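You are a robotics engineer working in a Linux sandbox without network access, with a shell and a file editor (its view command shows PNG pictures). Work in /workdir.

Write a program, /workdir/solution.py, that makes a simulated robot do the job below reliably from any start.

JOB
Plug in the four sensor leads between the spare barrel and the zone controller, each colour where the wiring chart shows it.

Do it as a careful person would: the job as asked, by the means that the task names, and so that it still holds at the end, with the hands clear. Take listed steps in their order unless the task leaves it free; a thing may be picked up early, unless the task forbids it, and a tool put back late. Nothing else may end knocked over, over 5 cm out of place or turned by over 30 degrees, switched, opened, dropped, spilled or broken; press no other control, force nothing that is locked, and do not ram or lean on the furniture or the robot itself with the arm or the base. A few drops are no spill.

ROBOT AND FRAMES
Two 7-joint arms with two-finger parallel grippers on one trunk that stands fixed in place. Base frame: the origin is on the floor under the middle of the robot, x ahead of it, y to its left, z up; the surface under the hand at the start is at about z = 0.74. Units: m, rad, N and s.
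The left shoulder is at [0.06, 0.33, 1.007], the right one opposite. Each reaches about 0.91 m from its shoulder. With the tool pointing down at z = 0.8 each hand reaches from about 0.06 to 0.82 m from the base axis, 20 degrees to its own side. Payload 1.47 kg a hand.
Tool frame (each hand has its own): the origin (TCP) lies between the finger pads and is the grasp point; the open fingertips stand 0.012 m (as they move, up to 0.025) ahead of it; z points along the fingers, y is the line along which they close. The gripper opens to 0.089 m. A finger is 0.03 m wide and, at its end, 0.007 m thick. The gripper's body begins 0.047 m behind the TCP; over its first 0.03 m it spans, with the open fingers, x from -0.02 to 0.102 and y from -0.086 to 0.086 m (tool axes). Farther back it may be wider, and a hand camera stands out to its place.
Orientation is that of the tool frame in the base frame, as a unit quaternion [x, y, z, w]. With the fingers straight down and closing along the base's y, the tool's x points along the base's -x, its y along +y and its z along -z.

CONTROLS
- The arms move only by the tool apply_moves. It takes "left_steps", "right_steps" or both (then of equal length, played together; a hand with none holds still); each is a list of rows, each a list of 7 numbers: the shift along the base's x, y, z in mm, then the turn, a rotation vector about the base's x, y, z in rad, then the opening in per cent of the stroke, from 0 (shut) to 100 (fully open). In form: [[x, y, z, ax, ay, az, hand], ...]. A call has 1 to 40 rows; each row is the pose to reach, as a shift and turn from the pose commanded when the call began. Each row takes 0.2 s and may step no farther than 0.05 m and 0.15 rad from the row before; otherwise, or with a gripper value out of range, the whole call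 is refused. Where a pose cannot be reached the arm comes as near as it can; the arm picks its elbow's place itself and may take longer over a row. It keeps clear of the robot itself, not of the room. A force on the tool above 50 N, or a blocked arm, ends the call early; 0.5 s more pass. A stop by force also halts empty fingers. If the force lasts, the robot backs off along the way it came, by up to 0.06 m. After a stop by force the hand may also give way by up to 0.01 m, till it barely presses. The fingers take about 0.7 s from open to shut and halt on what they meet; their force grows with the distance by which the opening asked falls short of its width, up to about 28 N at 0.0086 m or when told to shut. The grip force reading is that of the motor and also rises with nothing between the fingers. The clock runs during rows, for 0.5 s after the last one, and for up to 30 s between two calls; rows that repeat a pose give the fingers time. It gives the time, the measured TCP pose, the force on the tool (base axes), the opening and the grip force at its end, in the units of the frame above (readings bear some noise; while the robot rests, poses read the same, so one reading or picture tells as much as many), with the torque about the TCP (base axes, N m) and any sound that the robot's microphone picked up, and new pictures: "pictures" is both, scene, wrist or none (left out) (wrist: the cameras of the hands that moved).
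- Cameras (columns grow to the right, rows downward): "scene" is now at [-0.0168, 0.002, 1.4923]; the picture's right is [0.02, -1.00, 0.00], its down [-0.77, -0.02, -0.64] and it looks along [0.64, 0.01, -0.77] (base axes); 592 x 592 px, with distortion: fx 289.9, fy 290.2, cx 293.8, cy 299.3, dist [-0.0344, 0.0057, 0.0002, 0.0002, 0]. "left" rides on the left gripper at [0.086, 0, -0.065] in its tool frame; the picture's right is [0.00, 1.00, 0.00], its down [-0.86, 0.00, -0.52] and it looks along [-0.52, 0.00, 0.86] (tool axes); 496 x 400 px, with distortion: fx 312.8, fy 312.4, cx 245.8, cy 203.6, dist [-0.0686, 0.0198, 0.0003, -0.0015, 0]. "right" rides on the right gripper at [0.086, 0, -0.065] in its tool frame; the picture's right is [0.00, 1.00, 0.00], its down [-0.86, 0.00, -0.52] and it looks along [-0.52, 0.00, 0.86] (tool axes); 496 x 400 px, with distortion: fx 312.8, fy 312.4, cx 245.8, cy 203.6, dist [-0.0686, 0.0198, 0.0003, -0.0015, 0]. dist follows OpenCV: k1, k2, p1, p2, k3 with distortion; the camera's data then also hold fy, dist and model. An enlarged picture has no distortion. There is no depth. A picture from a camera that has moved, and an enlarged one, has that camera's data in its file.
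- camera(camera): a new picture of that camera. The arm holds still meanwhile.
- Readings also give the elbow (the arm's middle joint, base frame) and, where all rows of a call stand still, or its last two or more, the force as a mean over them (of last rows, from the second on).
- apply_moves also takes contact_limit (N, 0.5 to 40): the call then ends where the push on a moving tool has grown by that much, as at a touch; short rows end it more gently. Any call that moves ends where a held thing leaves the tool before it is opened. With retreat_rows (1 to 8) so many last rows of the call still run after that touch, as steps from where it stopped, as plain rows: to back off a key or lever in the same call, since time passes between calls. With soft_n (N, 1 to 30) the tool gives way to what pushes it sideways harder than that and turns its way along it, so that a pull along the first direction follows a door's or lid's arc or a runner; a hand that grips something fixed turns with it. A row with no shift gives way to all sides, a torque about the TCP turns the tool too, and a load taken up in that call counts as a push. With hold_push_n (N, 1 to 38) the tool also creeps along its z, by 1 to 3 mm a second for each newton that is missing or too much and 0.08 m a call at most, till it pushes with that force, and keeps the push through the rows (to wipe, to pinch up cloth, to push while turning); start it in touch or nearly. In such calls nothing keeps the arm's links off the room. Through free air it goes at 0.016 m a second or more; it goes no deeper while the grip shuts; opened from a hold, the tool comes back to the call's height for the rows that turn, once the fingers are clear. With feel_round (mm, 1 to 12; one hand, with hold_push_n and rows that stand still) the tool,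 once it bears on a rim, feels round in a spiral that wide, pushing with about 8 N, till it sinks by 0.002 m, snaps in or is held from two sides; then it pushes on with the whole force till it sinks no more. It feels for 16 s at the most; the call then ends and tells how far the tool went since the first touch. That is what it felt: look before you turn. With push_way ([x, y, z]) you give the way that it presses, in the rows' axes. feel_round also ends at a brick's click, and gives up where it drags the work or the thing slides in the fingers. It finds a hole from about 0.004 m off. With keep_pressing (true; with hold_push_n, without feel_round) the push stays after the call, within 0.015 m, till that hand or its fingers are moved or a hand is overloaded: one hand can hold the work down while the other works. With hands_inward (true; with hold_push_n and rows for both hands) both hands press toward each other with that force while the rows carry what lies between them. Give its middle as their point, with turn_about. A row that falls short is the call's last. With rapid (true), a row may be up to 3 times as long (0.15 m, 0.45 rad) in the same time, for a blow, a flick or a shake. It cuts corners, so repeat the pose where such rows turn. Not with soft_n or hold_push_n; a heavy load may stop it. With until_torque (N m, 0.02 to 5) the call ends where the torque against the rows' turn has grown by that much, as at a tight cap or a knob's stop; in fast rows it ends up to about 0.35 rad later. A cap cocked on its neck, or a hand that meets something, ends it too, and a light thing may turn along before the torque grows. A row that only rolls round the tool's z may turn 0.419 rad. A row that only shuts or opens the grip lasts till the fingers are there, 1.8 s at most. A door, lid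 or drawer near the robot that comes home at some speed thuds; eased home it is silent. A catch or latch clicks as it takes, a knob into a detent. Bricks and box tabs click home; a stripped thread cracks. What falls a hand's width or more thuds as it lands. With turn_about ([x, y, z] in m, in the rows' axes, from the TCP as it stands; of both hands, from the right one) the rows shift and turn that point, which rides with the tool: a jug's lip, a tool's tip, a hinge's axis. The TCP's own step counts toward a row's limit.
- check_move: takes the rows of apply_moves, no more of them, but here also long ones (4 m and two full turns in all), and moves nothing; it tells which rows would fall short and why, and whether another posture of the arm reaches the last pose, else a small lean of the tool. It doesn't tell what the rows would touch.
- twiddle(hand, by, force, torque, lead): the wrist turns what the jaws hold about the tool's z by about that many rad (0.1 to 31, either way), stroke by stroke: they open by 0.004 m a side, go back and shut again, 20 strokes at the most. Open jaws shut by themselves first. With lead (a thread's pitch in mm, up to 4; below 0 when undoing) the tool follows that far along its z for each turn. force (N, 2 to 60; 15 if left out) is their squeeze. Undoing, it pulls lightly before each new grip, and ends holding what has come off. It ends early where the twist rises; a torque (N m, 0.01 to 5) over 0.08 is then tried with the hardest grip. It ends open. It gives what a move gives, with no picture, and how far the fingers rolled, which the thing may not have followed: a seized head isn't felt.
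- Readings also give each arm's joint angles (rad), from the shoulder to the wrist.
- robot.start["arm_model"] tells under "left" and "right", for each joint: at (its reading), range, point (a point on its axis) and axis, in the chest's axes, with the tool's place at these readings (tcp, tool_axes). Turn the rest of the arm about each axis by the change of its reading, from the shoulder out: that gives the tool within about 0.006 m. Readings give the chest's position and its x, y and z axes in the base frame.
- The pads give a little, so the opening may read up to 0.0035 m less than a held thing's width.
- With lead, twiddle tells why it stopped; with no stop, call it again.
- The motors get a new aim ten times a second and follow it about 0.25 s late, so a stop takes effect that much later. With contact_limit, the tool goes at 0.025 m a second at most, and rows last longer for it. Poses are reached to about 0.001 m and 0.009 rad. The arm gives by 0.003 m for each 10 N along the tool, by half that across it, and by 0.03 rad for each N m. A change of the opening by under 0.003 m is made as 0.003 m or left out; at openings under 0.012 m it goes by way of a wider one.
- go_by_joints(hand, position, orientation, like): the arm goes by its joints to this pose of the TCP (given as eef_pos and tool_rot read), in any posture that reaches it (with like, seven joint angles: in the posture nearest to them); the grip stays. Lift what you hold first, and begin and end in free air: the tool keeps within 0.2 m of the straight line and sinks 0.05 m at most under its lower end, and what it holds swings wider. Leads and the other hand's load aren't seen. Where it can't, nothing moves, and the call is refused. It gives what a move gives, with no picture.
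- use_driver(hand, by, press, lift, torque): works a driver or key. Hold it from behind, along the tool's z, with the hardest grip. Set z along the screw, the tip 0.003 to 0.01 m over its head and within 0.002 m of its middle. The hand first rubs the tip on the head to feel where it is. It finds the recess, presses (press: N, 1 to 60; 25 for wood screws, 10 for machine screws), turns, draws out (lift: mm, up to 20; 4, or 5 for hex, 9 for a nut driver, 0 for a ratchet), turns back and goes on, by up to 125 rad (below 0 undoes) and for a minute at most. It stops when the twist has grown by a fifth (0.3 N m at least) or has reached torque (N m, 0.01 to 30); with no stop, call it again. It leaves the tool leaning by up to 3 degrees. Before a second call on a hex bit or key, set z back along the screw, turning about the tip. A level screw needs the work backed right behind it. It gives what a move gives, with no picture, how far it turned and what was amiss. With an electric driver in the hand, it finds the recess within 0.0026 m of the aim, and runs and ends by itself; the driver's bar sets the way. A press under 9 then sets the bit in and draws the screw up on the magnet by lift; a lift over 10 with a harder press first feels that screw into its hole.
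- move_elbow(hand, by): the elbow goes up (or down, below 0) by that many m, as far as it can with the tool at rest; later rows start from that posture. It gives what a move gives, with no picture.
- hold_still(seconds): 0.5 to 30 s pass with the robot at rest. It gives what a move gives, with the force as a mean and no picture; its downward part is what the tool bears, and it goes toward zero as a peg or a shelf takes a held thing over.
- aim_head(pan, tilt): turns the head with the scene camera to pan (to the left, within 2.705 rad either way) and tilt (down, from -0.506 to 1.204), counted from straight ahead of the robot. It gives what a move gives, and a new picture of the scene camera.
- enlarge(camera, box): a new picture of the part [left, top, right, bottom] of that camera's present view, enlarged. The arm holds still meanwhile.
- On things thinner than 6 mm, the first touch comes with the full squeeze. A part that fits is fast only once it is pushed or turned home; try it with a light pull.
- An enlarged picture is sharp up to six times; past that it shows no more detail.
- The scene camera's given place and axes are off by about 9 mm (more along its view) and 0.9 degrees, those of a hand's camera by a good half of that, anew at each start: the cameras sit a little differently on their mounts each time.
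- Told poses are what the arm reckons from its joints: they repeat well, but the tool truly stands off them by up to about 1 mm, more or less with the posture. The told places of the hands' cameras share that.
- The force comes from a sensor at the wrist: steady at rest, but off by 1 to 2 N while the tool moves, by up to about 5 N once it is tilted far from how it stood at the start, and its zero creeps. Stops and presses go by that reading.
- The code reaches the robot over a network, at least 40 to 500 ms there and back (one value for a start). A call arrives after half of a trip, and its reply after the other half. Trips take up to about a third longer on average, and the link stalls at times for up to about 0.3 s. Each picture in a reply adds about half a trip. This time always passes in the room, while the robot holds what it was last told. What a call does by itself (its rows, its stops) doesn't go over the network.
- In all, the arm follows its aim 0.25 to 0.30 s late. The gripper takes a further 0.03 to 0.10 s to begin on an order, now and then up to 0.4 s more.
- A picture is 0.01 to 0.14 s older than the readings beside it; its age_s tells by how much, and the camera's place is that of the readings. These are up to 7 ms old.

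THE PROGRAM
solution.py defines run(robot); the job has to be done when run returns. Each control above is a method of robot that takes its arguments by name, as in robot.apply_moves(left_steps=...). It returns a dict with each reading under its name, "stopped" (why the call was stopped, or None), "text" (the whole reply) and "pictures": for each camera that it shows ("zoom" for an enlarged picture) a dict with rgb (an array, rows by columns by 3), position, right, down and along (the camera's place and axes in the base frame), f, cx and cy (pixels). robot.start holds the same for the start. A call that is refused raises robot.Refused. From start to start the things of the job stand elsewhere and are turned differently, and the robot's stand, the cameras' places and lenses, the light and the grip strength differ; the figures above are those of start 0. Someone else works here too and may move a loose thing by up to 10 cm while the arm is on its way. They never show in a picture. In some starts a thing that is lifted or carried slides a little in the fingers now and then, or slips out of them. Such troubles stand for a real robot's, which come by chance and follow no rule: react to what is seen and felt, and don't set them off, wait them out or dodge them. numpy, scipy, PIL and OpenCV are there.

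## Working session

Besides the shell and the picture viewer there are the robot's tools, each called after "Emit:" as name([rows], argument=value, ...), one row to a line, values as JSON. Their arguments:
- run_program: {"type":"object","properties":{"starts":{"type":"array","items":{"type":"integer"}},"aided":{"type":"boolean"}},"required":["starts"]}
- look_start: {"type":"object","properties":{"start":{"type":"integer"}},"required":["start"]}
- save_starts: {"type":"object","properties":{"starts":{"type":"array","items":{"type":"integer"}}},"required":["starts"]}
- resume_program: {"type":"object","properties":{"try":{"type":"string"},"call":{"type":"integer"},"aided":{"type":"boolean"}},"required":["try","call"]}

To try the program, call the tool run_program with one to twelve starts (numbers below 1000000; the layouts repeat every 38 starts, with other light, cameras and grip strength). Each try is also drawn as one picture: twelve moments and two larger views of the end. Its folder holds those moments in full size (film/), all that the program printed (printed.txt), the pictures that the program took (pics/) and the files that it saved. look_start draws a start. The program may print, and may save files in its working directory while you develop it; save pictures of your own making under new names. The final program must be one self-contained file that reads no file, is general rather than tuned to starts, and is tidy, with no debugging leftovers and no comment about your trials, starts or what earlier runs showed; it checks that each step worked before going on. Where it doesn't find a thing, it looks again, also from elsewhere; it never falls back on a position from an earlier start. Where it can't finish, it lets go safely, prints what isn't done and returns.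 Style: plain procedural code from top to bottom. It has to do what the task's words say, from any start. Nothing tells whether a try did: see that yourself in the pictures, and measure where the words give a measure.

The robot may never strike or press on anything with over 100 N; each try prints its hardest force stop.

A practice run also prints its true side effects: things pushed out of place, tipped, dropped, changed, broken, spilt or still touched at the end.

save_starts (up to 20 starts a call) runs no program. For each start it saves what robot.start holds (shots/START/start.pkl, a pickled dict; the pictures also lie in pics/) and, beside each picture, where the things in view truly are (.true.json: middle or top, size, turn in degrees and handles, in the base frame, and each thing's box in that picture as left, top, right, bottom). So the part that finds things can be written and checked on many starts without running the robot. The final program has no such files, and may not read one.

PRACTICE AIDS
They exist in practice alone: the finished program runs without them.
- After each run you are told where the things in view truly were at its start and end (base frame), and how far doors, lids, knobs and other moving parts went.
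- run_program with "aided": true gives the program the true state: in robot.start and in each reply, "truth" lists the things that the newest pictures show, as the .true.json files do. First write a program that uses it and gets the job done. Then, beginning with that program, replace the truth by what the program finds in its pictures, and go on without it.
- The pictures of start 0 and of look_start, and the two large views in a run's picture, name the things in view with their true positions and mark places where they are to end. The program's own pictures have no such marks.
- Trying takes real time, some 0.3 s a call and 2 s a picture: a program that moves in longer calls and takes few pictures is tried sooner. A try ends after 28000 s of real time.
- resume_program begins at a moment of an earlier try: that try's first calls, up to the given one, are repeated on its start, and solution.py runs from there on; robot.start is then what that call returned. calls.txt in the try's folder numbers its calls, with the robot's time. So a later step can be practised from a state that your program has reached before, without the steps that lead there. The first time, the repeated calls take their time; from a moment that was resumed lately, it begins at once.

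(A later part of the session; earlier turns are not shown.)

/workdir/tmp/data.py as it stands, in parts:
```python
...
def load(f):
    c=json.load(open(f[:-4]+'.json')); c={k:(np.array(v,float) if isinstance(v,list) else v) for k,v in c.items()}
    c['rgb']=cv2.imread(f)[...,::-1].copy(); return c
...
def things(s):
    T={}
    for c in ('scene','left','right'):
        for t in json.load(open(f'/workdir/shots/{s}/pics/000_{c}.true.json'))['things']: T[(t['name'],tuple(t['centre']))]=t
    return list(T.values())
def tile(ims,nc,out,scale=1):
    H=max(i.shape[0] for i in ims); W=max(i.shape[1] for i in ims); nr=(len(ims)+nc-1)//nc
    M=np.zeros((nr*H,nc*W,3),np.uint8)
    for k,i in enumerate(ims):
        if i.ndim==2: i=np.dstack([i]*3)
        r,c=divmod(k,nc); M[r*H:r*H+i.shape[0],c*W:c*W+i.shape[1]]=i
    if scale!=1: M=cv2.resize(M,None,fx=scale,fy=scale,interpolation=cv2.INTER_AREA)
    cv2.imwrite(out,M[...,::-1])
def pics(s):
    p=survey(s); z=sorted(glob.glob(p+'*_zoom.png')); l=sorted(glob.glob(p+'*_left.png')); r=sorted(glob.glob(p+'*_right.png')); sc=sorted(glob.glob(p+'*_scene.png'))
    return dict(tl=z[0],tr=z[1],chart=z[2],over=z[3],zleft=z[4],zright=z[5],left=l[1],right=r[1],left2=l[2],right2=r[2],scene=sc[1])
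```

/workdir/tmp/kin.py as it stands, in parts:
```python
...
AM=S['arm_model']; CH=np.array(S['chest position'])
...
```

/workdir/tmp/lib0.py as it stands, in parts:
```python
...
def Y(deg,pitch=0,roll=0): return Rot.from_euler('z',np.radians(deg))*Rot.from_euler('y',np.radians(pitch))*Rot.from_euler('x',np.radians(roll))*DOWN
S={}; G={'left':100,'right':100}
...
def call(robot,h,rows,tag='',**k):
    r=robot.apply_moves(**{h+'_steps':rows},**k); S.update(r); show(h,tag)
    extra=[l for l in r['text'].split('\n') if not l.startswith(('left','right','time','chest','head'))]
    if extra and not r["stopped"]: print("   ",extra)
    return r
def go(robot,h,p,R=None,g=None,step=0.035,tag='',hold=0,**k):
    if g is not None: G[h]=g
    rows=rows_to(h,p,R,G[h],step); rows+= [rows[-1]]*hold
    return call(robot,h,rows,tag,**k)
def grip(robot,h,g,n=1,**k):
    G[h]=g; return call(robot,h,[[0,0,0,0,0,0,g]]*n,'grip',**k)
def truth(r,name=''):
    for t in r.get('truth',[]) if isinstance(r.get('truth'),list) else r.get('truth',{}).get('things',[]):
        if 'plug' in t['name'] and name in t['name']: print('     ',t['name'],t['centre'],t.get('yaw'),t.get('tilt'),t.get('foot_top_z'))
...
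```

```bash
cd /workdir; cat tmp/data.py tmp/kin.py tmp/fing.py tmp/col.py tmp/geo.py tmp/tile.py; ls runs
```

```text
import json, glob, numpy as np, cv2, os, pickle
def load(f):
    c=json.load(open(f[:-4]+'.json')); c={k:(np.array(v,float) if isinstance(v,list) else v) for k,v in c.items()}
    c['rgb']=cv2.imread(f)[...,::-1].copy(); return c
def survey(s):
    return [d for d in sorted(glob.glob(f'/workdir/runs/0*_start{s}')) if int(os.path.basename(d)[:3]) in (8,9)][0]+'/pics/'
def things(s):
    T={}
    for c in ('scene','left','right'):
        for t in json.load(open(f'/workdir/shots/{s}/pics/000_{c}.true.json'))['things']: T[(t['name'],tuple(t['centre']))]=t
    return list(T.values())
def tile(ims,nc,out,scale=1):
    H=max(i.shape[0] for i in ims); W=max(i.shape[1] for i in ims); nr=(len(ims)+nc-1)//nc
    M=np.zeros((nr*H,nc*W,3),np.uint8)
    for k,i in enumerate(ims):
        if i.ndim==2: i=np.dstack([i]*3)
        r,c=divmod(k,nc); M[r*H:r*H+i.shape[0],c*W:c*W+i.shape[1]]=i
    if scale!=1: M=cv2.resize(M,None,fx=scale,fy=scale,interpolation=cv2.INTER_AREA)
    cv2.imwrite(out,M[...,::-1])
def pics(s):
    p=survey(s); z=sorted(glob.glob(p+'*_zoom.png')); l=sorted(glob.glob(p+'*_left.png')); r=sorted(glob.glob(p+'*_right.png')); sc=sorted(glob.glob(p+'*_scene.png'))
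    return dict(tl=z[0],tr=z[1],chart=z[2],over=z[3],zleft=z[4],zright=z[5],left=l[1],right=r[1],left2=l[2],right2=r[2],scene=sc[1])
import pickle, numpy as np
from scipy.spatial.transform import Rotation as Rot
from scipy.optimize import least_squares
S=pickle.load(open('/workdir/shots/0/start.pkl','rb'))
AM=S['arm_model']; CH=np.array(S['chest position'])
def fk(h,q):
    m=AM[h]; R=np.eye(3); t=np.zeros(3); pts=[]
    for i in range(7):
        a=np.array(m['axis'][i]); a=a/np.linalg.norm(a); p=np.array(m['point'][i])
        pts.append(R@p+t+CH)
        Ri=Rot.from_rotvec(a*(q[i]-m['at'][i])).as_matrix()
        t=t+R@(p-Ri@p); R=R@Ri
    return R@np.array(m['tcp'])+t+CH, R@np.array(m['tool_axes']).T, pts
def Rt(yaw): return (Rot.from_euler('z',yaw)*Rot.from_quat([0,1,0,0])).as_matrix()
def ik(h,p,R,q0):
    rg=np.array(AM[h]['range'])
    def f(q):
        P,RR,_=fk(h,q); return np.r_[P-p,0.2*Rot.from_matrix(RR@R.T).as_rotvec(),0.0005*(q-q0)]
    r=least_squares(f,np.clip(q0,rg[:,0]+.02,rg[:,1]-.02),bounds=(rg[:,0]+.01,rg[:,1]-.01))
    return r.x,np.linalg.norm(r.fun[:6])
if __name__=='__main__':
    for h in ('left','right'):
        q=np.array(AM[h]['at']); P,R,pts=fk(h,q); print(h,P,np.round(pts,3))
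        print([round(np.linalg.norm(np.array(pts[i+1])-pts[i]),4) for i in range(6)])
        sy=0.33 if h=='left' else -0.33
        for r in np.arange(0.66,0.76,0.01):
            print(round(r,2),[round(ik(h,np.array([0.06+r*np.cos(.5),sy-np.sign(sy)*r*np.sin(.5),z]),Rt(np.sign(sy)*0.5),q)[1],4) for z in (0.765,0.8,0.86,0.92)])
    print(fk('left',[2.485,-0.798,-2.101,1.751,-0.782,1.068,-2.48])[0],fk('right',[1.201,0.445,-0.593,2.068,0.368,0.731,-2.768])[0])
from data import *
from scipy.spatial.transform import Rotation as Rot
from scipy.optimize import least_squares
from scipy import ndimage as ndi
R0=np.array([[0,1,0],[-0.8560,0,-0.5170],[-0.5170,0,0.8560]]); t0=np.array([0.0863,0,-0.0645])
def pix(c,Q):
    x,y=Q[...,0]/Q[...,2],Q[...,1]/Q[...,2]
    if 'dist' in c:
        k1,k2,p1,p2,k3=c['dist']; r=x*x+y*y; g=1+r*(k1+r*(k2+r*k3))
        x,y=x*g+2*p1*x*y+p2*(r+2*x*x),y*g+p1*(r+2*y*y)+2*p2*x*y
    return np.stack([c['cx']+c['f']*x,c['cy']+c.get('fy',c['f'])*y],-1)
def segs(m,op):
    ya,e1,dz,xb,e2,zo,zs,xa=m; zc=.0249
    zt=zo if op>0.06 else zc; h=op/2; P=[];D=[];N=[]
    for s in (1,-1):
        for a,b,n,k in (((xa,h+ya,zt-.015),(xa,h+ya,zt-.002),(0,1,0),8),((xa,h+.003,zt),(xa,h+.006,zt),(0,0,1),10),((xa,h+.0085,zt-zs),(xa,h+.0105,zt-zs),(0,0,1),6*(op<.06)),((.011,h+e1,zt-dz),(-.011,h+e1,zt-dz),(0,-1,0),10),((-xb,h+e2,zt-.005),(-xb,h+e2,zt-.028),(0,-1,0),10)):
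            a,b,n=[np.array(v,float)*[1,s,1] for v in (a,b,n)]
            for t in np.linspace(0,1,k): P.append(a+t*(b-a)); D.append((b-a)/np.linalg.norm(b-a)); N.append(n)
    return np.array(P),np.array(D),np.array(N)
def pr(c,e,P): return pix(c,(P-t0-e[:3])@(Rot.from_rotvec(e[3:6]).as_matrix()@R0).T)
def samp(g,uv): return ndi.map_coordinates(g,[uv[...,1],uv[...,0]],order=1,mode='nearest')
def normals(c,e,P,D,N):
    u=pr(c,e,P); d=pr(c,e,P+D*1e-3)-u; n=np.stack([d[:,1],-d[:,0]],1); n/=np.linalg.norm(n,axis=1)[:,None]
    return u,n*np.sign(np.sum(n*(pr(c,e,P+N*1e-3)-u),1))[:,None]
def edges(c,e,m,op,W):
    P,D,N=segs(m,op); u,n=normals(c,e,P,D,N); t=np.arange(-W,W+.01,.25)
    q=u[:,None]+t[None,:,None]*n[:,None]; g=c['g']
    r=samp(g,q+n[:,None]*.8)-samp(g,q-n[:,None]*.8)
    k=r.argmax(1); mx=r.max(1); w=np.clip(r-.6*mx[:,None],0,None)*(abs(t[None]-t[k][:,None])<2); tt=(w*t).sum(1)/(w.sum(1)+1e-9)
    return u+tt[:,None]*n,n,(mx>.3*np.median(mx))&(u[:,1]<395)
def fit(cs,m,e=None):
    if e is None:
        G=np.stack(np.meshgrid(*[np.arange(-.014,.0141,.001)]*3),-1).reshape(-1,3); sc=0
        for c,op in cs:
            P,D,N=segs(m,op); u,n=normals(c,np.zeros(7),P,D,N); U=pix(c,(P[None]-t0-G[:,None])@R0.T)
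            sc=sc+np.clip(samp(c['g'],U+3*n)-samp(c['g'],U-3*n),-50,50).sum(1)
        e=np.r_[G[sc.argmax()],0,0,0,0]
    for W in (6,4,3,2):
        E=[edges(c,e,m,op,W) for c,op in cs]
        f=lambda e: res(cs,E,m,e)
        r=least_squares(f,e,loss='cauchy',f_scale=W*W/4,x_scale=[1e-3]*3+[.01]*3+[1e-3]); e=r.x
    return e,E,r.fun
def res(cs,E,m,e):
    return np.concatenate([(np.sum((pr(c,e,segs(m,op)[0])-q)*n,1)[ok]-e[6]*100)/.4 for (c,op),(q,n,ok) in zip(cs,E)]+[e[:3]/.01,e[3:6]/.007,e[6:]/.005])
if __name__=='__main__':
    m=np.array([.007,0,.001,.015,0,.012,.018,.015]); A=[]
    for s in range(24):
        p=pics(s)
        for h in ('left','right'):
            cs=[(load(p[h]),.0888),(load(p[h+'2']),.0267)]
            for c,_ in cs: c['g']=cv2.GaussianBlur(c['rgb'].max(2).astype(np.float32),(0,0),.6)
            A.append([s,h,cs,None,None])
    for it in range(3):
        for a in A: a[3],a[4],a_r=fit(a[2],m,a[3])
        n=len(A)
        def F(x):
            mm=x[:8]; return np.concatenate([res(a[2],a[4],mm,x[8+7*i:15+7*i]) for i,a in enumerate(A)]+[[0,(mm[7]-.015)/.001]])
        from scipy.sparse import lil_matrix
        x0=np.r_[m,np.concatenate([a[3] for a in A])]; L=[len(res(a[2],a[4],m,a[3])) for a in A]; Sp=lil_matrix((sum(L)+2,len(x0))); Sp[:,:8]=1; o=0
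        for i,l in enumerate(L): Sp[o:o+l,8+7*i:15+7*i]=1; o+=l
        r=least_squares(F,x0,jac_sparsity=Sp,loss='cauchy',x_scale=1e-3,max_nfev=25); m=r.x[:8]
        for i,a in enumerate(A): a[3]=r.x[8+7*i:15+7*i]
        print(np.round(m*1000,2).tolist(),np.median(abs(r.fun))*.4)
    Es=np.array([a[3] for a in A]); Es=np.c_[Es[:,:3]*1000,np.degrees(Es[:,3:6]),Es[:,6]*100]
    print('left',Es[::2].mean(0).round(2),'right',Es[1::2].mean(0).round(2),'sd',Es.std(0).round(2),'max',abs(Es).max(0).round(2))
    pickle.dump((m,{(a[0],a[1]):a[3] for a in A}),open('fing.pkl','wb'))
    ims=[]
    for a in (A[0],A[35]):
        for c,op in a[2]:
            im=cv2.resize(c['rgb'][220:],None,fx=2,fy=2)
            for u in pr(c,a[3],segs(m,op)[0]): cv2.circle(im,(int(u[0]*2+1),int((u[1]-220)*2+1)),1,(255,255,0),-1)
            ims.append(im)
    tile(ims,2,'a.png',.8)

    print([round(float(np.mean(abs(res(a[2],a[4],m,a[3]))>1.5)),2) for a in A])
from fing import *
def proj(c,P): return pix(c,(P-c['position'])@np.array([c['right'],c['down'],c['along']]).T)
def rect(c,z=.7465,x=(.14,.74),y=(-.5,.5),res=.001):
    X,Y=np.meshgrid(np.arange(x[1],x[0],-res),np.arange(y[1],y[0],-res),indexing='ij')
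    u=proj(c,np.stack([X,Y,X*0+z],-1)).astype(np.float32); H,W=c['rgb'].shape[:2]
    return cv2.remap(c['rgb'],u[...,0],u[...,1],cv2.INTER_LINEAR),(u[...,0]>1)&(u[...,0]<W-2)&(u[...,1]>1)&(u[...,1]<H-2)
if __name__=='__main__':
    ims=[]; feats=[]
    for s in range(24):
        p=pics(s); a,va=rect(load(p['tl'])); b,vb=rect(load(p['tr'])); im=np.where(vb[...,None]&(np.arange(1000)>500)[None,:,None],b,a)
        if s in (6,15,17,23): ims.append(im)
        f=im[va|vb].astype(float)+2; l=np.log(f); t=(l[:,2]-l[:,0]>.15)&(l[:,2]>l[:,1]-.03); T=np.median(f[t],0)
        L=np.log(im+2.)-np.log(T); out=[]
        for name in ('red','yellow','green','white'):
            best=[]
            for th in things(s):
                if th['name']==name+' sensor plug':
                    r,c=int((.74-th['centre'][0])*1000),int((.5-th['centre'][1])*1000); W=cv2.blur(L[r-22:r+22,c-22:c+22],(7,7))
                    sc={'red':W[...,0]-W[...,1],'yellow':W[...,1]-W[...,2]+W[...,0]-W[...,2],'green':W[...,1]-W[...,0]+W[...,1]-W[...,2],'white':W[...,0]}[name]
                    best.append(W.reshape(-1,3)[sc.argmax()])
            v=best[-1]; out.append(f'{name[0]} {v[0]-v[1]:5.2f} {v[1]-v[2]:5.2f} {v.max():5.2f} |')
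        if s%2==0: print(s,T,*out)
    tile(ims,2,'a.png',.8)
from col import *
m,EF=pickle.load(open('fing.pkl','rb'))
def fixed(c,e):
    Rc=np.array([c['right'],c['down'],c['along']]); Rt=Rc.T@R0; p=c['position']-Rt@t0
    R=Rot.from_rotvec(e[3:6]).as_matrix()@R0@Rt.T; c=dict(c); c['position']=p+Rt@(t0+e[:3]); c['right'],c['down'],c['along']=R; return c
def ray(c,u,v):
    d=c['along']+c['right']*(u-c['cx'])/c['f']+c['down']*(v-c['cy'])/c['f']; return c['position'],d/np.linalg.norm(d)
def pl(r,ax,val): o,d=r; return o+d*(val-o[ax])/d[ax]
def tri(rs):
    A=sum(np.eye(3)-np.outer(d,d) for o,d in rs); b=sum((np.eye(3)-np.outer(d,d))@o for o,d in rs); return np.linalg.solve(A,b)
if __name__=='__main__':
    np.set_printoptions(precision=4,suppress=True)
    P='../runs/004_start0/pics/'
    r=fixed(load(P+'009_zoom.png'),EF[0,'right']); l=fixed(load(P+'007_zoom.png'),EF[0,'left'])
    b=pl(ray(r,209,143),2,.74); print('ctrl foot',b,pl(ray(r,437,143),2,.74))
    for u,v in((209,203),(371,203)): print('hole',pl(ray(r,u,v),0,.660))
    print('barrel hole',pl(ray(l,245,266),2,.778),'plate',pl(ray(l,245,187),2,.74))
    # scene camera from true plugs and controller holes
    z5=load(P+'005_zoom.png'); z4=load(P+'004_zoom.png'); z3=load(P+'003_zoom.png'); z2=load(P+'002_zoom.png')
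    obs=[(z5,(187,344),(.469,.076+.001,.7465)),(z5,(180,427),(.425,.077+.001,.7465)),(z5,(430,342),(.472,-.03-.001,.7465)),(z5,(421,425),(.428,-.025-.001,.7465)),(z5,(312,195),(.555,.025,.7465)),(z5,(333,266),(.512,.014,.7465)),(z5,(101,68),(.635,.132,.7465)),(z5,(61,127),(.595,.149,.7465)),(z4,(238,383),(.660,-.1177,.778))]
    def fx(c,e):
        R=np.array([c['right'],c['down'],c['along']]); c=dict(c); c['position']=c['position']+e[:3]; c['right'],c['down'],c['along']=Rot.from_rotvec(e[3:]).as_matrix()@R; return c
    o=least_squares(lambda e:np.r_[np.concatenate([proj(fx(c,e),np.array(X))-u for c,u,X in obs])/2,e[:3]/.009,e[3:]/.012],np.zeros(6),x_scale=.01); e=o.x; print(e,o.fun[:18].round(1))
    z3,z4,z2=fx(z3,e),fx(z4,e),fx(z2,e)
    print('ctrl'); 
    for u,v in((136,382),(238,383),(342,385),(445,386),(80,265),(550,270),(70,421),(497,426),(137,352),(98,297),(187,335)): print(pl(ray(z4,u,v),0,.660))
    zt=pl(ray(z4,80,265),0,.66)[2]
    for u,v in((73,133),(517,137),(118,217),(175,254)): print(' top',pl(ray(z4,u,v),2,zt))
    print('barrel'); xb=pl(ray(l,245,266),2,.778)[0]
    for u,v in((132,345),(249,346),(366,348),(483,349),(207,289),(285,289),(219,364),(288,364),(241,312)): print(pl(ray(z3,u,v),0,xb))
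    zt=pl(ray(z3,207,289),0,xb)[2]
    for u,v in((218,248),(290,248),(241,270)): print(' top',pl(ray(z3,u,v),2,zt))
    for u,v in((82,384),(575,389)): print(' plate',pl(ray(z3,u,v),2,.74))
    for u,v in((70,181),(567,186),(150,198)): print(' flange',pl(ray(z3,u,v),0,xb+.06))
    for x in (.84,.87,.90):
        print([pl(ray(z2,u,v),0,x) for u,v in((47,160),(533,160),(100,428),(477,431))])
import cv2,sys,numpy as np
out=sys.argv[1]; nc=int(sys.argv[2]); fs=sys.argv[3:]
ims=[cv2.imread(f) for f in fs]
H=max(i.shape[0] for i in ims); W=max(i.shape[1] for i in ims)
nr=(len(ims)+nc-1)//nc
M=np.zeros((nr*H,nc*W,3),np.uint8)
for k,(i,f) in enumerate(zip(ims,fs)):
    r,c=divmod(k,nc); M[r*H:r*H+i.shape[0],c*W:c*W+i.shape[1]]=i
    cv2.putText(M,f.split('/')[-1][:-4],(c*W+3,r*H+14),0,0.5,(0,255,255),1)
cv2.imwrite(out,M)
002_start1
004_start0
005_start0
006_start0
007_start0
008_start0
008_start1
008_start10
008_start11
008_start2
008_start3
008_start4
008_start5
008_start6
008_start7
008_start8
008_start9
009_start12
009_start13
009_start14
009_start15
009_start16
009_start17
009_start18
009_start19
009_start20
009_start21
009_start22
009_start23
```

```bash
cd /workdir/tmp; python -c "
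from data import *
p=pics(0)
tile([load(p[k])['rgb'] for k in ('tl','tr','chart','over')],2,'a.png')
"; ls ../runs/004_start0 ../runs/004_start0/pics ../runs/006_start0/pics ../runs/007_start0/pics; cat ../runs/007_start0/printed.txt | tail -30
```

```text
../runs/004_start0:
calls.txt
film
film.png
pics
printed.txt
solution.py

../runs/004_start0/pics:
000_left.json
000_left.png
000_right.json
000_right.png
000_scene.json
000_scene.png
001_scene.json
001_scene.png
002_zoom.json
002_zoom.png
003_zoom.json
003_zoom.png
004_zoom.json
004_zoom.png
005_zoom.json
005_zoom.png
006_left.json
006_left.png
006_scene.json
006_scene.png
007_zoom.json
007_zoom.png
008_right.json
008_right.png
008_scene.json
008_scene.png
009_zoom.json
009_zoom.png
010_right.json
010_right.png
010_scene.json
010_scene.png
011_zoom.json
011_zoom.png

../runs/006_start0/pics:
033_zoom.json
033_zoom.png
038_zoom.json
038_zoom.png
064_zoom.json
064_zoom.png
085_zoom.json
085_zoom.png
100_zoom.json
100_zoom.png

../runs/007_start0/pics:
034_zoom.json
034_zoom.png
039_zoom.json
039_zoom.png
070_zoom.json
070_zoom.png
101_zoom.json
101_zoom.png
127_zoom.json
127_zoom.png
in t 143.9 right [0.628, -0.1179, 0.799] [-0.1  0.2 -0.1] F [-2.5, -0.2, -1.7] T [-0.01, 0.12, -0.01] o 0.0129 27.8 
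in t 145.3 right [0.6294, -0.1177, 0.7988] [-0.1  0.5 -0.1] F [-2.6, 0.1, -3.2] T [-0.01, 0.11, 0.0] o 0.0129 27.8 
in t 146.7 right [0.6299, -0.1177, 0.7989] [-0.1  0.5 -0.1] F [-3.6, 0.0, -3.6] T [-0.02, 0.17, 0.0] o 0.0129 28.2 
in t 148.1 right [0.6304, -0.1177, 0.7987] [-0.1  0.6 -0.1] F [-5.4, -0.5, -2.7] T [0.0, 0.17, -0.02] o 0.0129 27.6 
in t 149.5 right [0.6323, -0.1176, 0.7988] [-0.1  0.6 -0.2] F [-5.4, -0.6, -3.0] T [-0.01, 0.19, -0.01] o 0.0129 27.9 
in t 150.9 right [0.6332, -0.1177, 0.7989] [-0.1  0.6 -0.2] F [-5.5, -0.6, -3.0] T [-0.02, 0.18, -0.02] o 0.0129 28.0 
in t 152.2 right [0.6339, -0.1178, 0.799] [-0.2  0.7 -0.2] F [-7.1, -0.9, -2.1] T [-0.04, 0.2, -0.03] o 0.0129 27.9 
in t 153.6 right [0.6343, -0.1178, 0.799] [-0.2  0.8 -0.2] F [-9.1, -1.3, -1.1] T [-0.05, 0.19, -0.04] o 0.0129 27.8 
in t 155.0 right [0.6349, -0.1177, 0.7992] [-0.1  0.9 -0.2] F [-10.9, -0.8, -0.3] T [-0.03, 0.2, -0.02] o 0.0129 27.5 
in t 156.4 right [0.6351, -0.1176, 0.7991] [-0.2  0.8 -0.2] F [-12.6, -2.0, 1.6] T [-0.06, 0.17, -0.07] o 0.0129 27.9 
in t 157.8 right [0.636, -0.1175, 0.7986] [-0.2  0.3 -0.1] F [-19.2, -2.6, 1.6] T [0.07, -0.81, -0.28] o 0.0129 28.2 
in t 159.2 right [0.6361, -0.1177, 0.7984] [0.1 0.1 0. ] F [-13.1, -1.7, -0.4] T [0.02, 0.16, -0.03] o 0.0129 28.1 
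in t 160.6 right [0.6371, -0.1177, 0.7981] [-0.2 -0.6  0. ] F [-16.5, -2.6, 0.8] T [-0.11, 0.17, -0.1] o 0.0129 28.0 
in t 162.0 right [0.6375, -0.1177, 0.798] [-0.2 -1.   0. ] F [-20.6, -2.7, 3.8] T [-0.14, 0.1, -0.13] o 0.0129 28.2 
in t 163.8 right [0.6375, -0.1176, 0.7977] [-0.3 -1.  -0.1] F [-2.4, 0.0, -1.5] T [-0.02, 0.11, 0.01] o 0.0129 28.3 stopped in row 3 (right hand): the force on the tool passed 
in t 165.2 right [0.6374, -0.1176, 0.7976] [-0.3 -1.  -0.2] F [-8.7, -1.0, 3.1] T [-0.05, 0.33, 0.03] o 0.0129 28.0 
    ['stops so far: 1, the hardest at 50 N']
in t 166.6 right [0.6373, -0.1172, 0.7974] [-0.5 -1.1 -0.2] F [-5.9, -1.7, 0.0] T [-0.02, 0.15, -0.11] o 0.0129 27.7 
    ['stops so far: 1, the hardest at 50 N']
in t 167.9 right [0.6372, -0.1172, 0.7975] [-0.5 -0.9 -0.3] F [-14.7, -2.0, 5.9] T [-0.06, 0.35, -0.01] o 0.0129 27.6 
    ['stops so far: 1, the hardest at 50 N']
in t 169.3 right [0.6372, -0.1171, 0.7972] [-0.6 -1.1 -0.3] F [-10.9, -2.7, 1.2] T [-0.05, 0.15, -0.16] o 0.0129 28.0 
    ['stops so far: 1, the hardest at 50 N']
in t 170.7 right [0.6373, -0.1171, 0.7969] [-0.6 -1.1 -0.3] F [-13.6, -3.4, 2.9] T [0.0, 0.22, -0.17] o 0.0129 28.0 
    ['stops so far: 1, the hardest at 50 N']
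in t 172.1 right [0.6374, -0.1172, 0.7963] [-0.6 -1.1 -0.2] F [-24.0, -4.3, 11.1] T [-0.13, 0.53, -0.08] o 0.0129 28.2 
    ['stops so far: 1, the hardest at 50 N']
in t 174.0 right [0.637, -0.1172, 0.7953] [-0.8 -0.9 -0.1] F [-3.2, 0.3, 1.2] T [-0.09, 0.11, 0.01] o 0.0129 28.0 stopped in row 3 (right hand): the force on the tool passed 
      red sensor plug [0.365, 0.037, 0.747] 113.0 90 [0.74, 0.753]
      red sensor plug [0.643, -0.117, 0.777] -113.0 93 [0.769, 0.785]
```

View /workdir/tmp/a.png

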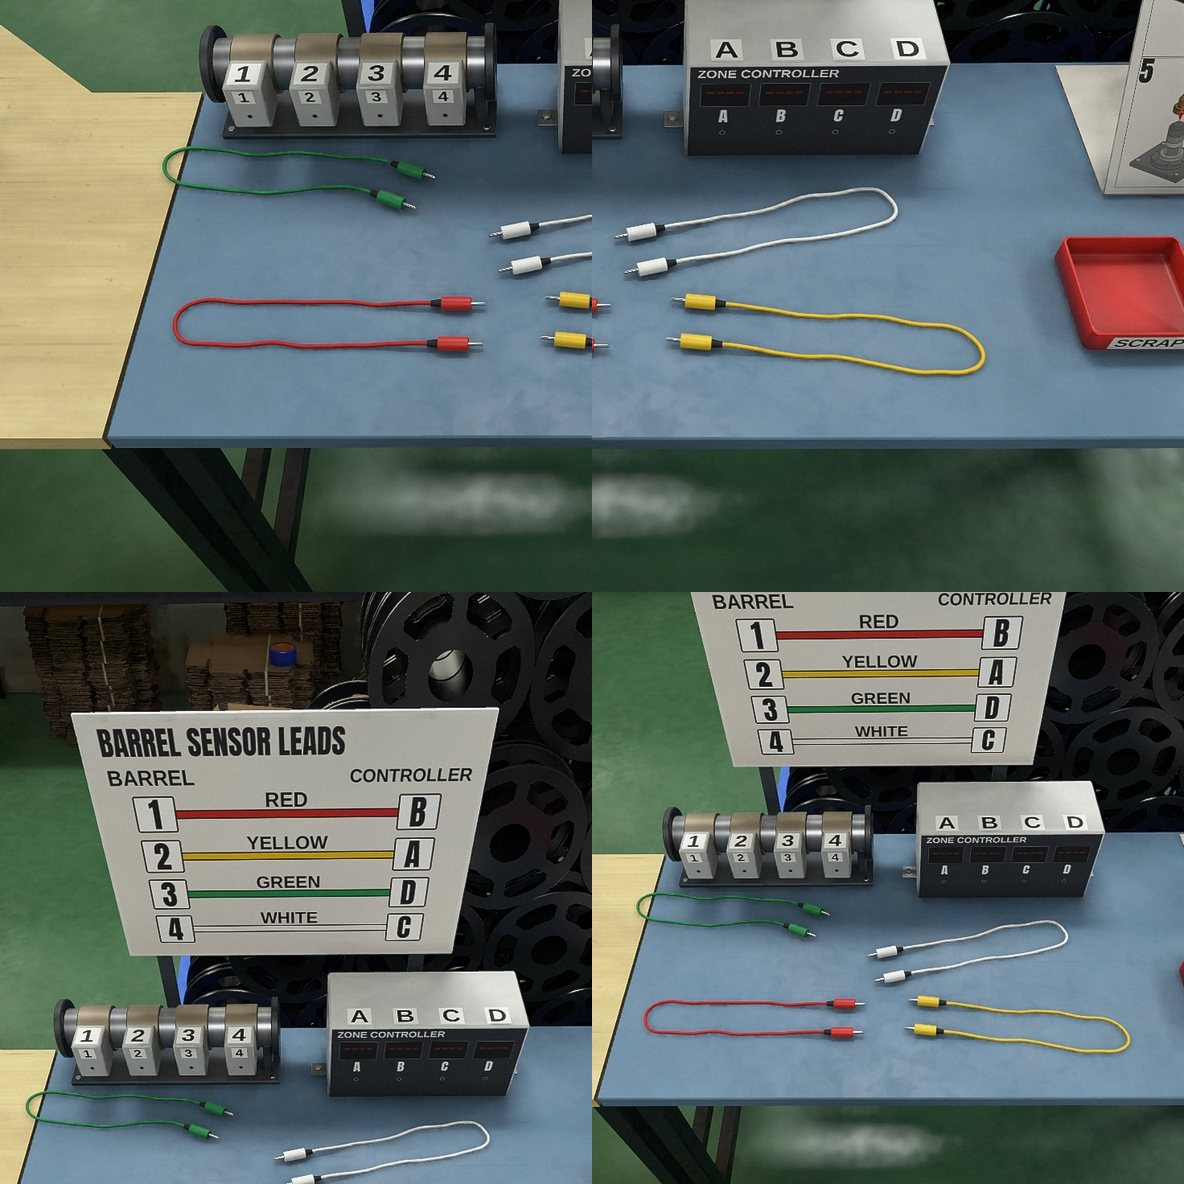

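```bash
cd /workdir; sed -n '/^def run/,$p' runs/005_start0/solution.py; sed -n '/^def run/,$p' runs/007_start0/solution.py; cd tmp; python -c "
from data import *
for t in things(0): print({k:v for k,v in t.items() if k!='box'})
from kin import *
print(AM['left']['range'],AM['right']['range'])
print([k for k in S])
"
```

```text
def run(robot):
    S.update(robot.start)
    go(robot,'left',[0.35,0.42,1.0],Y(0))
    h='right'
    go(robot,h,[0.48,-0.12,0.85],Y(0),g=0)
    for g in (0,14,28,45):
        go(robot,h,[0.49,-0.12,0.775],Y(0),g=g,hold=3)
        go(robot,h,[0.49,-0.12,0.745],Y(0),step=0.001,contact_limit=2,tag='touch')
        S.update(robot.hold_still(seconds=0.5)); show(h,'still')
    go(robot,h,[0.49,-0.12,0.85],Y(0),g=32)
    r=go(robot,h,[0.469,0.084,0.83],Y(-90),pictures='wrist'); truth(r,'red')
    r=go(robot,h,[0.469,0.084,0.78],Y(-90),pictures='wrist')
    r=go(robot,h,[0.469,0.084,0.767],Y(-90),pictures='wrist',contact_limit=3,step=0.003)
    r=grip(robot,h,0,pictures='wrist'); truth(r,'red')
    robot.enlarge(camera=h,box=[170,190,330,350])
    r=go(robot,h,[0.469,0.084,0.83],Y(-90),pictures='both'); truth(r,'red')
    robot.enlarge(camera=h,box=[170,190,330,350])
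    r=go(robot,h,[0.56,-0.113,0.83],Y(0),pictures='both',step=0.02); truth(r,'red')
    r=go(robot,h,[0.60,-0.113,0.793],Y(0),pictures='both'); truth(r,'red')
    robot.enlarge(camera=h,box=[170,220,330,380])
def run(robot):
    S.update(robot.start); h='right'; G[h]=0
    y0,z0=-0.1177,0.800
    for dy,dz in ((0.003,0),(0.002,0),(0.0012,0),(0.0,0.003),(0,0.002),(0,0.001),(0,-0.003),(0,-0.002),(0,-0.001),(-0.003,0),(-0.002,0),(-0.0012,0),(0,0)):
        go(robot,h,[0.618,y0+dy,z0+dz],Y(0),hold=1)
        go(robot,h,[0.618,y0+dy,z0+dz],Y(0),hold=1)
        r=call(robot,h,[[k,0,0,0,0,0,0] for k in range(1,26)],f'push {dy} {dz}',contact_limit=3)
        if (dy,dz) in ((0.003,0),(0,-0.003)): truth(robot.enlarge(camera=h,box=[190,250,310,350]),'red')
        if (dy,dz)!=(0,0): call(robot,h,[[-k*3,0,0,0,0,0,0] for k in range(1,6)],'back')
    truth(robot.enlarge(camera=h,box=[190,250,310,350]),'red')
    for i in range(22):
        r=call(robot,h,[[1.2,0,0,0,0,0,0]]*3,'in')
        if S[h+'_contact_force'][0]<-27: break
    truth(robot.enlarge(camera=h,box=[190,250,310,350]),'red')
{'name': 'red sensor lead', 'centre': [0.45, 0.225, 0.743], 'corners': [[0.469, 0.1, 0.746], [0.468, 0.336, 0.742], [0.434, 0.333, 0.742], [0.425, 0.101, 0.746]], 'top_z': 0.747}
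{'name': 'red sensor plug', 'centre': [0.425, 0.077, 0.746], 'size': [0.013, 0.013, 0.052], 'yaw': 120.0, 'tilt': 90, 'foot_top_z': [0.74, 0.753]}
{'name': 'red sensor plug', 'centre': [0.469, 0.076, 0.746], 'size': [0.013, 0.013, 0.052], 'yaw': 176.0, 'tilt': 90, 'foot_top_z': [0.74, 0.753]}
{'name': 'yellow sensor lead', 'centre': [0.432, -0.174, 0.743], 'corners': [[0.469, -0.054, 0.746], [0.426, -0.049, 0.746], [0.403, -0.278, 0.742], [0.432, -0.282, 0.742]], 'top_z': 0.747}
{'name': 'yellow sensor plug', 'centre': [0.428, -0.025, 0.746], 'size': [0.013, 0.013, 0.052], 'yaw': 169.0, 'tilt': 90, 'foot_top_z': [0.74, 0.753]}
{'name': 'yellow sensor plug', 'centre': [0.472, -0.03, 0.746], 'size': [0.013, 0.013, 0.052], 'yaw': 168.0, 'tilt': 90, 'foot_top_z': [0.74, 0.753]}
{'name': 'green sensor lead', 'centre': [0.64, 0.283, 0.743], 'corners': [[0.665, 0.391, 0.742], [0.634, 0.39, 0.742], [0.604, 0.17, 0.746], [0.644, 0.152, 0.746]], 'top_z': 0.747}
{'name': 'green sensor plug', 'centre': [0.595, 0.148, 0.746], 'size': [0.013, 0.013, 0.052], 'yaw': 117.0, 'tilt': 90, 'foot_top_z': [0.74, 0.753]}
{'name': 'green sensor plug', 'centre': [0.635, 0.131, 0.746], 'size': [0.013, 0.013, 0.052], 'yaw': 68.0, 'tilt': 90, 'foot_top_z': [0.74, 0.753]}
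{'name': 'white sensor lead', 'centre': [0.569, -0.123, 0.743], 'corners': [[0.61, -0.221, 0.742], [0.56, 0.002, 0.746], [0.518, -0.008, 0.746], [0.578, -0.231, 0.742]], 'top_z': 0.747}
{'name': 'white sensor plug', 'centre': [0.512, 0.015, 0.746], 'size': [0.013, 0.013, 0.052], 'yaw': -177.0, 'tilt': 90, 'foot_top_z': [0.74, 0.753]}
{'name': 'white sensor plug', 'centre': [0.555, 0.026, 0.746], 'size': [0.013, 0.013, 0.052], 'yaw': 30.0, 'tilt': 90, 'foot_top_z': [0.74, 0.753]}
[[-3.05433, 3.05433], [-2.02458, 2.05949], [-3.05433, 3.05433], [-0.05236, 3.15905], [-3.05433, 3.05433], [-1.65806, 3.10669], [-3.05433, 3.05433]] [[-3.05433, 3.05433], [-2.02458, 2.05949], [-3.05433, 3.05433], [-0.05236, 3.15905], [-3.05433, 3.05433], [-1.65806, 3.10669], [-3.05433, 3.05433]]
['stopped', 'text', 'time', 'left_eef_pos', 'left_tool_rot', 'left_contact_force', 'left_ft_torque', 'left_opening', 'left_gripper_force', 'left_joint angles', 'left_elbow', 'right_eef_pos', 'right_tool_rot', 'right_contact_force', 'right_ft_torque', 'right_opening', 'right_gripper_force', 'right_joint angles', 'right_elbow', 'chest position', 'chest axes', 'head pan, tilt', 'pictures', 'arm_model']
```

```bash
cd /workdir; cat tmp/lib0.py - > solution.py <<'EOF'
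def run(robot):
    S.update(robot.start)
    go(robot,'left',[0.35,0.42,1.0],Y(0))
    h='right'
    go(robot,h,[0.469,0.088,0.83],Y(-90,-6),g=32,hold=1)
    go(robot,h,[0.469,0.088,0.78],Y(-90,-6),hold=1)
    go(robot,h,[0.469,0.088,0.7673],Y(-90,-6),contact_limit=3,step=0.003,hold=1)
    r=grip(robot,h,0); z0=S[h+'_eef_pos'][2]
    truth(robot.enlarge(camera=h,box=[170,190,330,350]),'red')
    go(robot,h,[0.469,0.088,0.83],Y(-90,-6))
    r=go(robot,h,[0.56,-0.1177,0.83],Y(0,-6),step=0.02)
    r=go(robot,h,[0.61,-0.1177,z0+0.0315],Y(0,-6),hold=2)
    r=go(robot,h,[0.61,-0.1177,z0+0.0315],Y(0,-6),hold=2)
    truth(robot.enlarge(camera=h,box=[170,220,330,380]),'red')
    r=call(robot,h,[[k,0,0,0,0,0,0] for k in range(1,26)],'push',contact_limit=3)
    truth(robot.enlarge(camera=h,box=[170,220,330,380]),'red')
    for i in range(26):
        r=call(robot,h,[[1.2,0,0,0,0,0,0]]*3,'in')
        if S[h+'_contact_force'][0]<-27: break
    truth(robot.enlarge(camera=h,box=[170,220,330,380]),'red')
    print(r['text'])
EOF
```

```text
(no output)
```

Emit:
run_program(starts=[0], aided=true)

```text
start 0: the program ran to its end; ended at 52 s after 34 calls; force stops 0; side effects: sensor lead red b is still touched; picture: runs/010_start0/film.png
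truly, at the start (base frame, m): red sensor lead middle [0.45, 0.225, 0.743]; red sensor plug middle [0.425, 0.077, 0.746], turned 120.0 degrees; red sensor plug middle [0.469, 0.076, 0.746], turned 176.0 degrees; yellow sensor lead middle [0.432, -0.174, 0.743]; yellow sensor plug middle [0.428, -0.025, 0.746], turned 169.0 degrees; yellow sensor plug middle [0.472, -0.03, 0.746], turned 168.0 degrees; green sensor lead middle [0.64, 0.283, 0.743]; green sensor plug middle [0.595, 0.148, 0.746], turned 117.0 degrees; green sensor plug middle [0.635, 0.131, 0.746], turned 68.0 degrees; white sensor lead middle [0.569, -0.123, 0.743]; white sensor plug middle [0.512, 0.015, 0.746], turned -177.0 degrees; white sensor plug middle [0.555, 0.026, 0.746], turned 30.0 degrees
truly, at the end (base frame, m): red sensor lead middle [0.55, 0.021, 0.749]; red sensor plug middle [0.368, 0.039, 0.747], turned 101.0 degrees; red sensor plug middle [0.648, -0.118, 0.778], turned -91.0 degrees; yellow sensor lead middle [0.432, -0.174, 0.743]; yellow sensor plug middle [0.428, -0.025, 0.746], turned 169.0 degrees; yellow sensor plug middle [0.472, -0.03, 0.746], turned 168.0 degrees; green sensor lead middle [0.64, 0.283, 0.743]; green sensor plug middle [0.595, 0.148, 0.746], turned 117.0 degrees; green sensor plug middle [0.635, 0.131, 0.746], turned 68.0 degrees; white sensor lead middle [0.569, -0.123, 0.743]; white sensor plug middle [0.512, 0.015, 0.746], turned -177.0 degrees; white sensor plug middle [0.555, 0.026, 0.747], turned -172.0 degrees; empty spool middle [0.948, -0.169, 0.791], turned -90.0 degrees; empty spool middle [0.948, 0.03, 0.791], turned -90.0 degrees; red scrap tray middle [0.475, -0.432, 0.755], turned -90.0 degrees; empty spool middle [0.948, -0.268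, 0.963], turned 93.0 degrees
9 
in t 36.5 right [0.6307, -0.118, 0.799] [ 0.1 -5.7 -0. ] F [-12.1, -3.3, 4.5] T [-0.06, 0.04, -0.12] o 0.0129 28.3 
in t 37.9 right [0.631, -0.1178, 0.7988] [ 0.1 -5.6 -0.1] F [-13.9, -3.6, 5.1] T [-0.08, 0.04, -0.13] o 0.0129 27.8 
in t 39.3 right [0.6314, -0.1178, 0.7988] [ 0.1 -5.5 -0.1] F [-15.9, -4.1, 6.0] T [-0.06, 0.05, -0.15] o 0.0129 27.4 
in t 40.6 right [0.632, -0.1177, 0.7991] [ 0.1 -5.4 -0.1] F [-18.0, -4.4, 6.9] T [-0.09, 0.06, -0.15] o 0.0129 27.8 
in t 42.0 right [0.6344, -0.1177, 0.7988] [ 0.1 -5.4 -0.1] F [-16.0, -4.2, 5.8] T [-0.05, 0.04, -0.13] o 0.0129 28.2 
in t 43.4 right [0.6345, -0.1177, 0.7989] [ 0.1 -5.3 -0.1] F [-16.0, -4.0, 4.8] T [-0.05, 0.07, -0.12] o 0.0129 28.1 
in t 44.8 right [0.6362, -0.1178, 0.7989] [ 0.2 -5.3 -0.1] F [-15.7, -3.9, 5.2] T [-0.06, 0.12, -0.12] o 0.0129 27.7 
    ['heard: snap']
in t 46.2 right [0.6365, -0.1177, 0.7988] [ 0.1 -5.3 -0.1] F [-18.7, -4.6, 7.2] T [-0.06, 0.06, -0.16] o 0.0129 28.1 
in t 47.5 right [0.6366, -0.1177, 0.7988] [ 0.1 -5.2 -0.2] F [-20.7, -4.8, 7.1] T [-0.08, 0.1, -0.18] o 0.0129 28.0 
in t 48.9 right [0.6367, -0.1177, 0.7988] [ 0.1 -5.  -0.2] F [-23.0, -5.4, 8.2] T [-0.09, 0.16, -0.19] o 0.0129 28.2 
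in t 50.3 right [0.6369, -0.1176, 0.7991] [ 0.1 -4.8 -0.3] F [-26.1, -6.2, 10.5] T [-0.1, 0.23, -0.19] o 0.0129 27.8 
in t 51.7 right [0.6371, -0.1175, 0.799] [ 0.1 -4.6 -0.3] F [-28.1, -6.5, 11.4] T [-0.12, 0.29, -0.21] o 0.0129 28.0 
      red sensor plug [0.368, 0.039, 0.747] 101.0 90 [0.74, 0.753]
      red sensor plug [0.648, -0.118, 0.778] -91.0 90 [0.771, 0.785]
time: 51.7
left_eef_pos: [0.3489, 0.42, 1.0005]
left_tool_rot: [-0.001, 1.0, 0.0, 0.0]
left_contact_force: [-0.2, 0.1, -0.1]
left_mean force: [-0.18, 0.1, -0.06]
left_ft_torque: [-0.01, -0.03, 0.0]
left_opening: 0.0888
left_gripper_force: 0.1
left_joint angles: [0.874, -1.012, -0.813, 2.428, -0.665, 1.552, -2.763]
left_elbow: [-0.058, 0.53, 1.193]
right_eef_pos: [0.6371, -0.1175, 0.799]
right_tool_rot: [-0.001, 0.999, -0.003, 0.04]
right_contact_force: [-28.1, -6.5, 11.4]
right_mean force: [-28.06, -6.62, 11.24]
right_ft_torque: [-0.12, 0.29, -0.21]
right_opening: 0.0129
right_gripper_force: 28.0
right_joint angles: [0.401, 0.635, -0.047, 1.672, -0.007, 0.763, -2.773]
right_elbow: [0.26, -0.2479, 1.2119]
right joints allow a turn about the tool's z of: [6.283, -0.698]
chest position: [-0.0008, -0.0004, 1.007]
chest axes: [[1.0, 0.0, 0.0009], [0.0, 1.0, 0.0001], [-0.0009, -0.0001, 1.0]]
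head pan, tilt: [0.023, 0.873]
```

```bash
cd /workdir
cut -c1-150 runs/010_start0/printed.txt | head -40; python tmp/tile.py tmp/a.png 2 runs/010_start0/pics/*_zoom.png
```

```text
 t 2.5 left [0.3496, 0.4202, 1.0002] [ 0.   0.  -0.1] F [-0.1, 0.0, 0.1] T [-0.01, -0.01, 0.0] o 0.0888 0.2 
 t 6.3 right [0.4689, 0.0877, 0.8294] [-89.9  -6.   -0. ] F [-0.2, 0.1, 0.2] T [-0.01, -0.03, 0.01] o 0.028 0.1 
 t 7.7 right [0.4694, 0.0883, 0.7805] [-89.8  -5.8  -0. ] F [0.1, 0.0, 0.3] T [-0.01, 0.02, 0.0] o 0.028 0.0 
 t 9.7 right [0.4688, 0.0881, 0.7674] [-90.3  -6.    0. ] F [0.1, 0.0, 0.2] T [0.01, 0.01, 0.0] o 0.028 0.1 
grip t 10.8 right [0.4688, 0.088, 0.7675] [-90.3  -6.    0. ] F [0.2, 0.0, 0.3] T [0.02, 0.03, 0.0] o 0.0132 27.4 
      red sensor plug [0.425, 0.077, 0.746] 114.0 90 [0.74, 0.753]
      red sensor plug [0.469, 0.076, 0.746] 178.0 90 [0.74, 0.753]
 t 12.4 right [0.4691, 0.0874, 0.8292] [-89.8  -6.1  -0.1] F [0.0, -0.1, -0.2] T [0.01, -0.01, -0.01] o 0.0132 27.9 
 t 16.0 right [0.5597, -0.1157, 0.8307] [-0.  -6.1  0.3] F [-0.3, 0.1, -0.2] T [0.0, -0.05, -0.01] o 0.0129 27.5 
 t 17.5 right [0.6107, -0.1191, 0.7986] [-0.1 -5.8 -0.3] F [-0.3, -0.1, -0.1] T [0.02, -0.05, 0.0] o 0.0129 28.1 
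 t 18.9 right [0.6093, -0.1173, 0.7996] [ 0.3 -6.3  0.3] F [-0.2, 0.0, 0.0] T [0.0, -0.03, -0.01] o 0.0129 27.9 
      red sensor plug [0.369, 0.04, 0.747] 114.0 90 [0.739, 0.754]
      red sensor plug [0.621, -0.117, 0.779] -100.0 90 [0.772, 0.786]
push t 23.7 right [0.6255, -0.118, 0.7986] [ 0.2 -6.2  0.2] F [-0.2, -0.3, -1.2] T [-0.03, -0.04, -0.01] o 0.0129 28.0 stopped in row 18 (right hand):
      red sensor plug [0.368, 0.039, 0.747] 112.0 90 [0.74, 0.753]
      red sensor plug [0.637, -0.118, 0.778] -97.0 90 [0.771, 0.785]
in t 25.4 right [0.6255, -0.1179, 0.7988] [ 0. -6.  0.] F [-2.3, -1.9, -0.7] T [-0.02, 0.0, -0.07] o 0.0129 27.8 
in t 26.8 right [0.6256, -0.118, 0.7988] [ 0.2 -5.8  0.1] F [-3.9, -1.3, -0.2] T [-0.02, 0.01, -0.04] o 0.0129 27.8 
in t 28.2 right [0.6261, -0.1179, 0.7987] [ 0.2 -5.8 -0. ] F [-5.1, -1.6, 0.6] T [0.0, 0.01, -0.05] o 0.0129 27.5 
in t 29.6 right [0.6267, -0.1178, 0.799] [ 0.2 -5.7 -0. ] F [-6.9, -1.9, 1.5] T [-0.02, 0.01, -0.07] o 0.0129 27.8 
in t 30.9 right [0.6285, -0.1178, 0.7988] [ 0.1 -5.8 -0. ] F [-5.3, -1.9, 2.0] T [-0.01, -0.01, -0.06] o 0.0129 27.4 
in t 32.3 right [0.6297, -0.1179, 0.799] [ 0.2 -5.8 -0. ] F [-6.4, -2.1, 1.4] T [-0.02, 0.03, -0.07] o 0.0129 27.8 
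in t 33.7 right [0.6301, -0.1179, 0.7991] [ 0.1 -5.7 -0. ] F [-8.2, -2.4, 1.8] T [-0.03, 0.04, -0.08] o 0.0129 27.7 
in t 35.1 right [0.6306, -0.118, 0.799] [ 0.1 -5.7 -0. ] F [-11.2, -3.0, 4.0] T [-0.06, 0.02, -0.11] o 0.0129 27.9 
in t 36.5 right [0.6307, -0.118, 0.799] [ 0.1 -5.7 -0. ] F [-12.1, -3.3, 4.5] T [-0.06, 0.04, -0.12] o 0.0129 28.3 
in t 37.9 right [0.631, -0.1178, 0.7988] [ 0.1 -5.6 -0.1] F [-13.9, -3.6, 5.1] T [-0.08, 0.04, -0.13] o 0.0129 27.8 
in t 39.3 right [0.6314, -0.1178, 0.7988] [ 0.1 -5.5 -0.1] F [-15.9, -4.1, 6.0] T [-0.06, 0.05, -0.15] o 0.0129 27.4 
in t 40.6 right [0.632, -0.1177, 0.7991] [ 0.1 -5.4 -0.1] F [-18.0, -4.4, 6.9] T [-0.09, 0.06, -0.15] o 0.0129 27.8 
in t 42.0 right [0.6344, -0.1177, 0.7988] [ 0.1 -5.4 -0.1] F [-16.0, -4.2, 5.8] T [-0.05, 0.04, -0.13] o 0.0129 28.2 
in t 43.4 right [0.6345, -0.1177, 0.7989] [ 0.1 -5.3 -0.1] F [-16.0, -4.0, 4.8] T [-0.05, 0.07, -0.12] o 0.0129 28.1 
in t 44.8 right [0.6362, -0.1178, 0.7989] [ 0.2 -5.3 -0.1] F [-15.7, -3.9, 5.2] T [-0.06, 0.12, -0.12] o 0.0129 27.7 
    ['heard: snap']
in t 46.2 right [0.6365, -0.1177, 0.7988] [ 0.1 -5.3 -0.1] F [-18.7, -4.6, 7.2] T [-0.06, 0.06, -0.16] o 0.0129 28.1 
in t 47.5 right [0.6366, -0.1177, 0.7988] [ 0.1 -5.2 -0.2] F [-20.7, -4.8, 7.1] T [-0.08, 0.1, -0.18] o 0.0129 28.0 
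in t 48.9 right [0.6367, -0.1177, 0.7988] [ 0.1 -5.  -0.2] F [-23.0, -5.4, 8.2] T [-0.09, 0.16, -0.19] o 0.0129 28.2 
in t 50.3 right [0.6369, -0.1176, 0.7991] [ 0.1 -4.8 -0.3] F [-26.1, -6.2, 10.5] T [-0.1, 0.23, -0.19] o 0.0129 27.8 
in t 51.7 right [0.6371, -0.1175, 0.799] [ 0.1 -4.6 -0.3] F [-28.1, -6.5, 11.4] T [-0.12, 0.29, -0.21] o 0.0129 28.0 
      red sensor plug [0.368, 0.039, 0.747] 101.0 90 [0.74, 0.753]
      red sensor plug [0.648, -0.118, 0.778] -91.0 90 [0.771, 0.785]
time: 51.7
```

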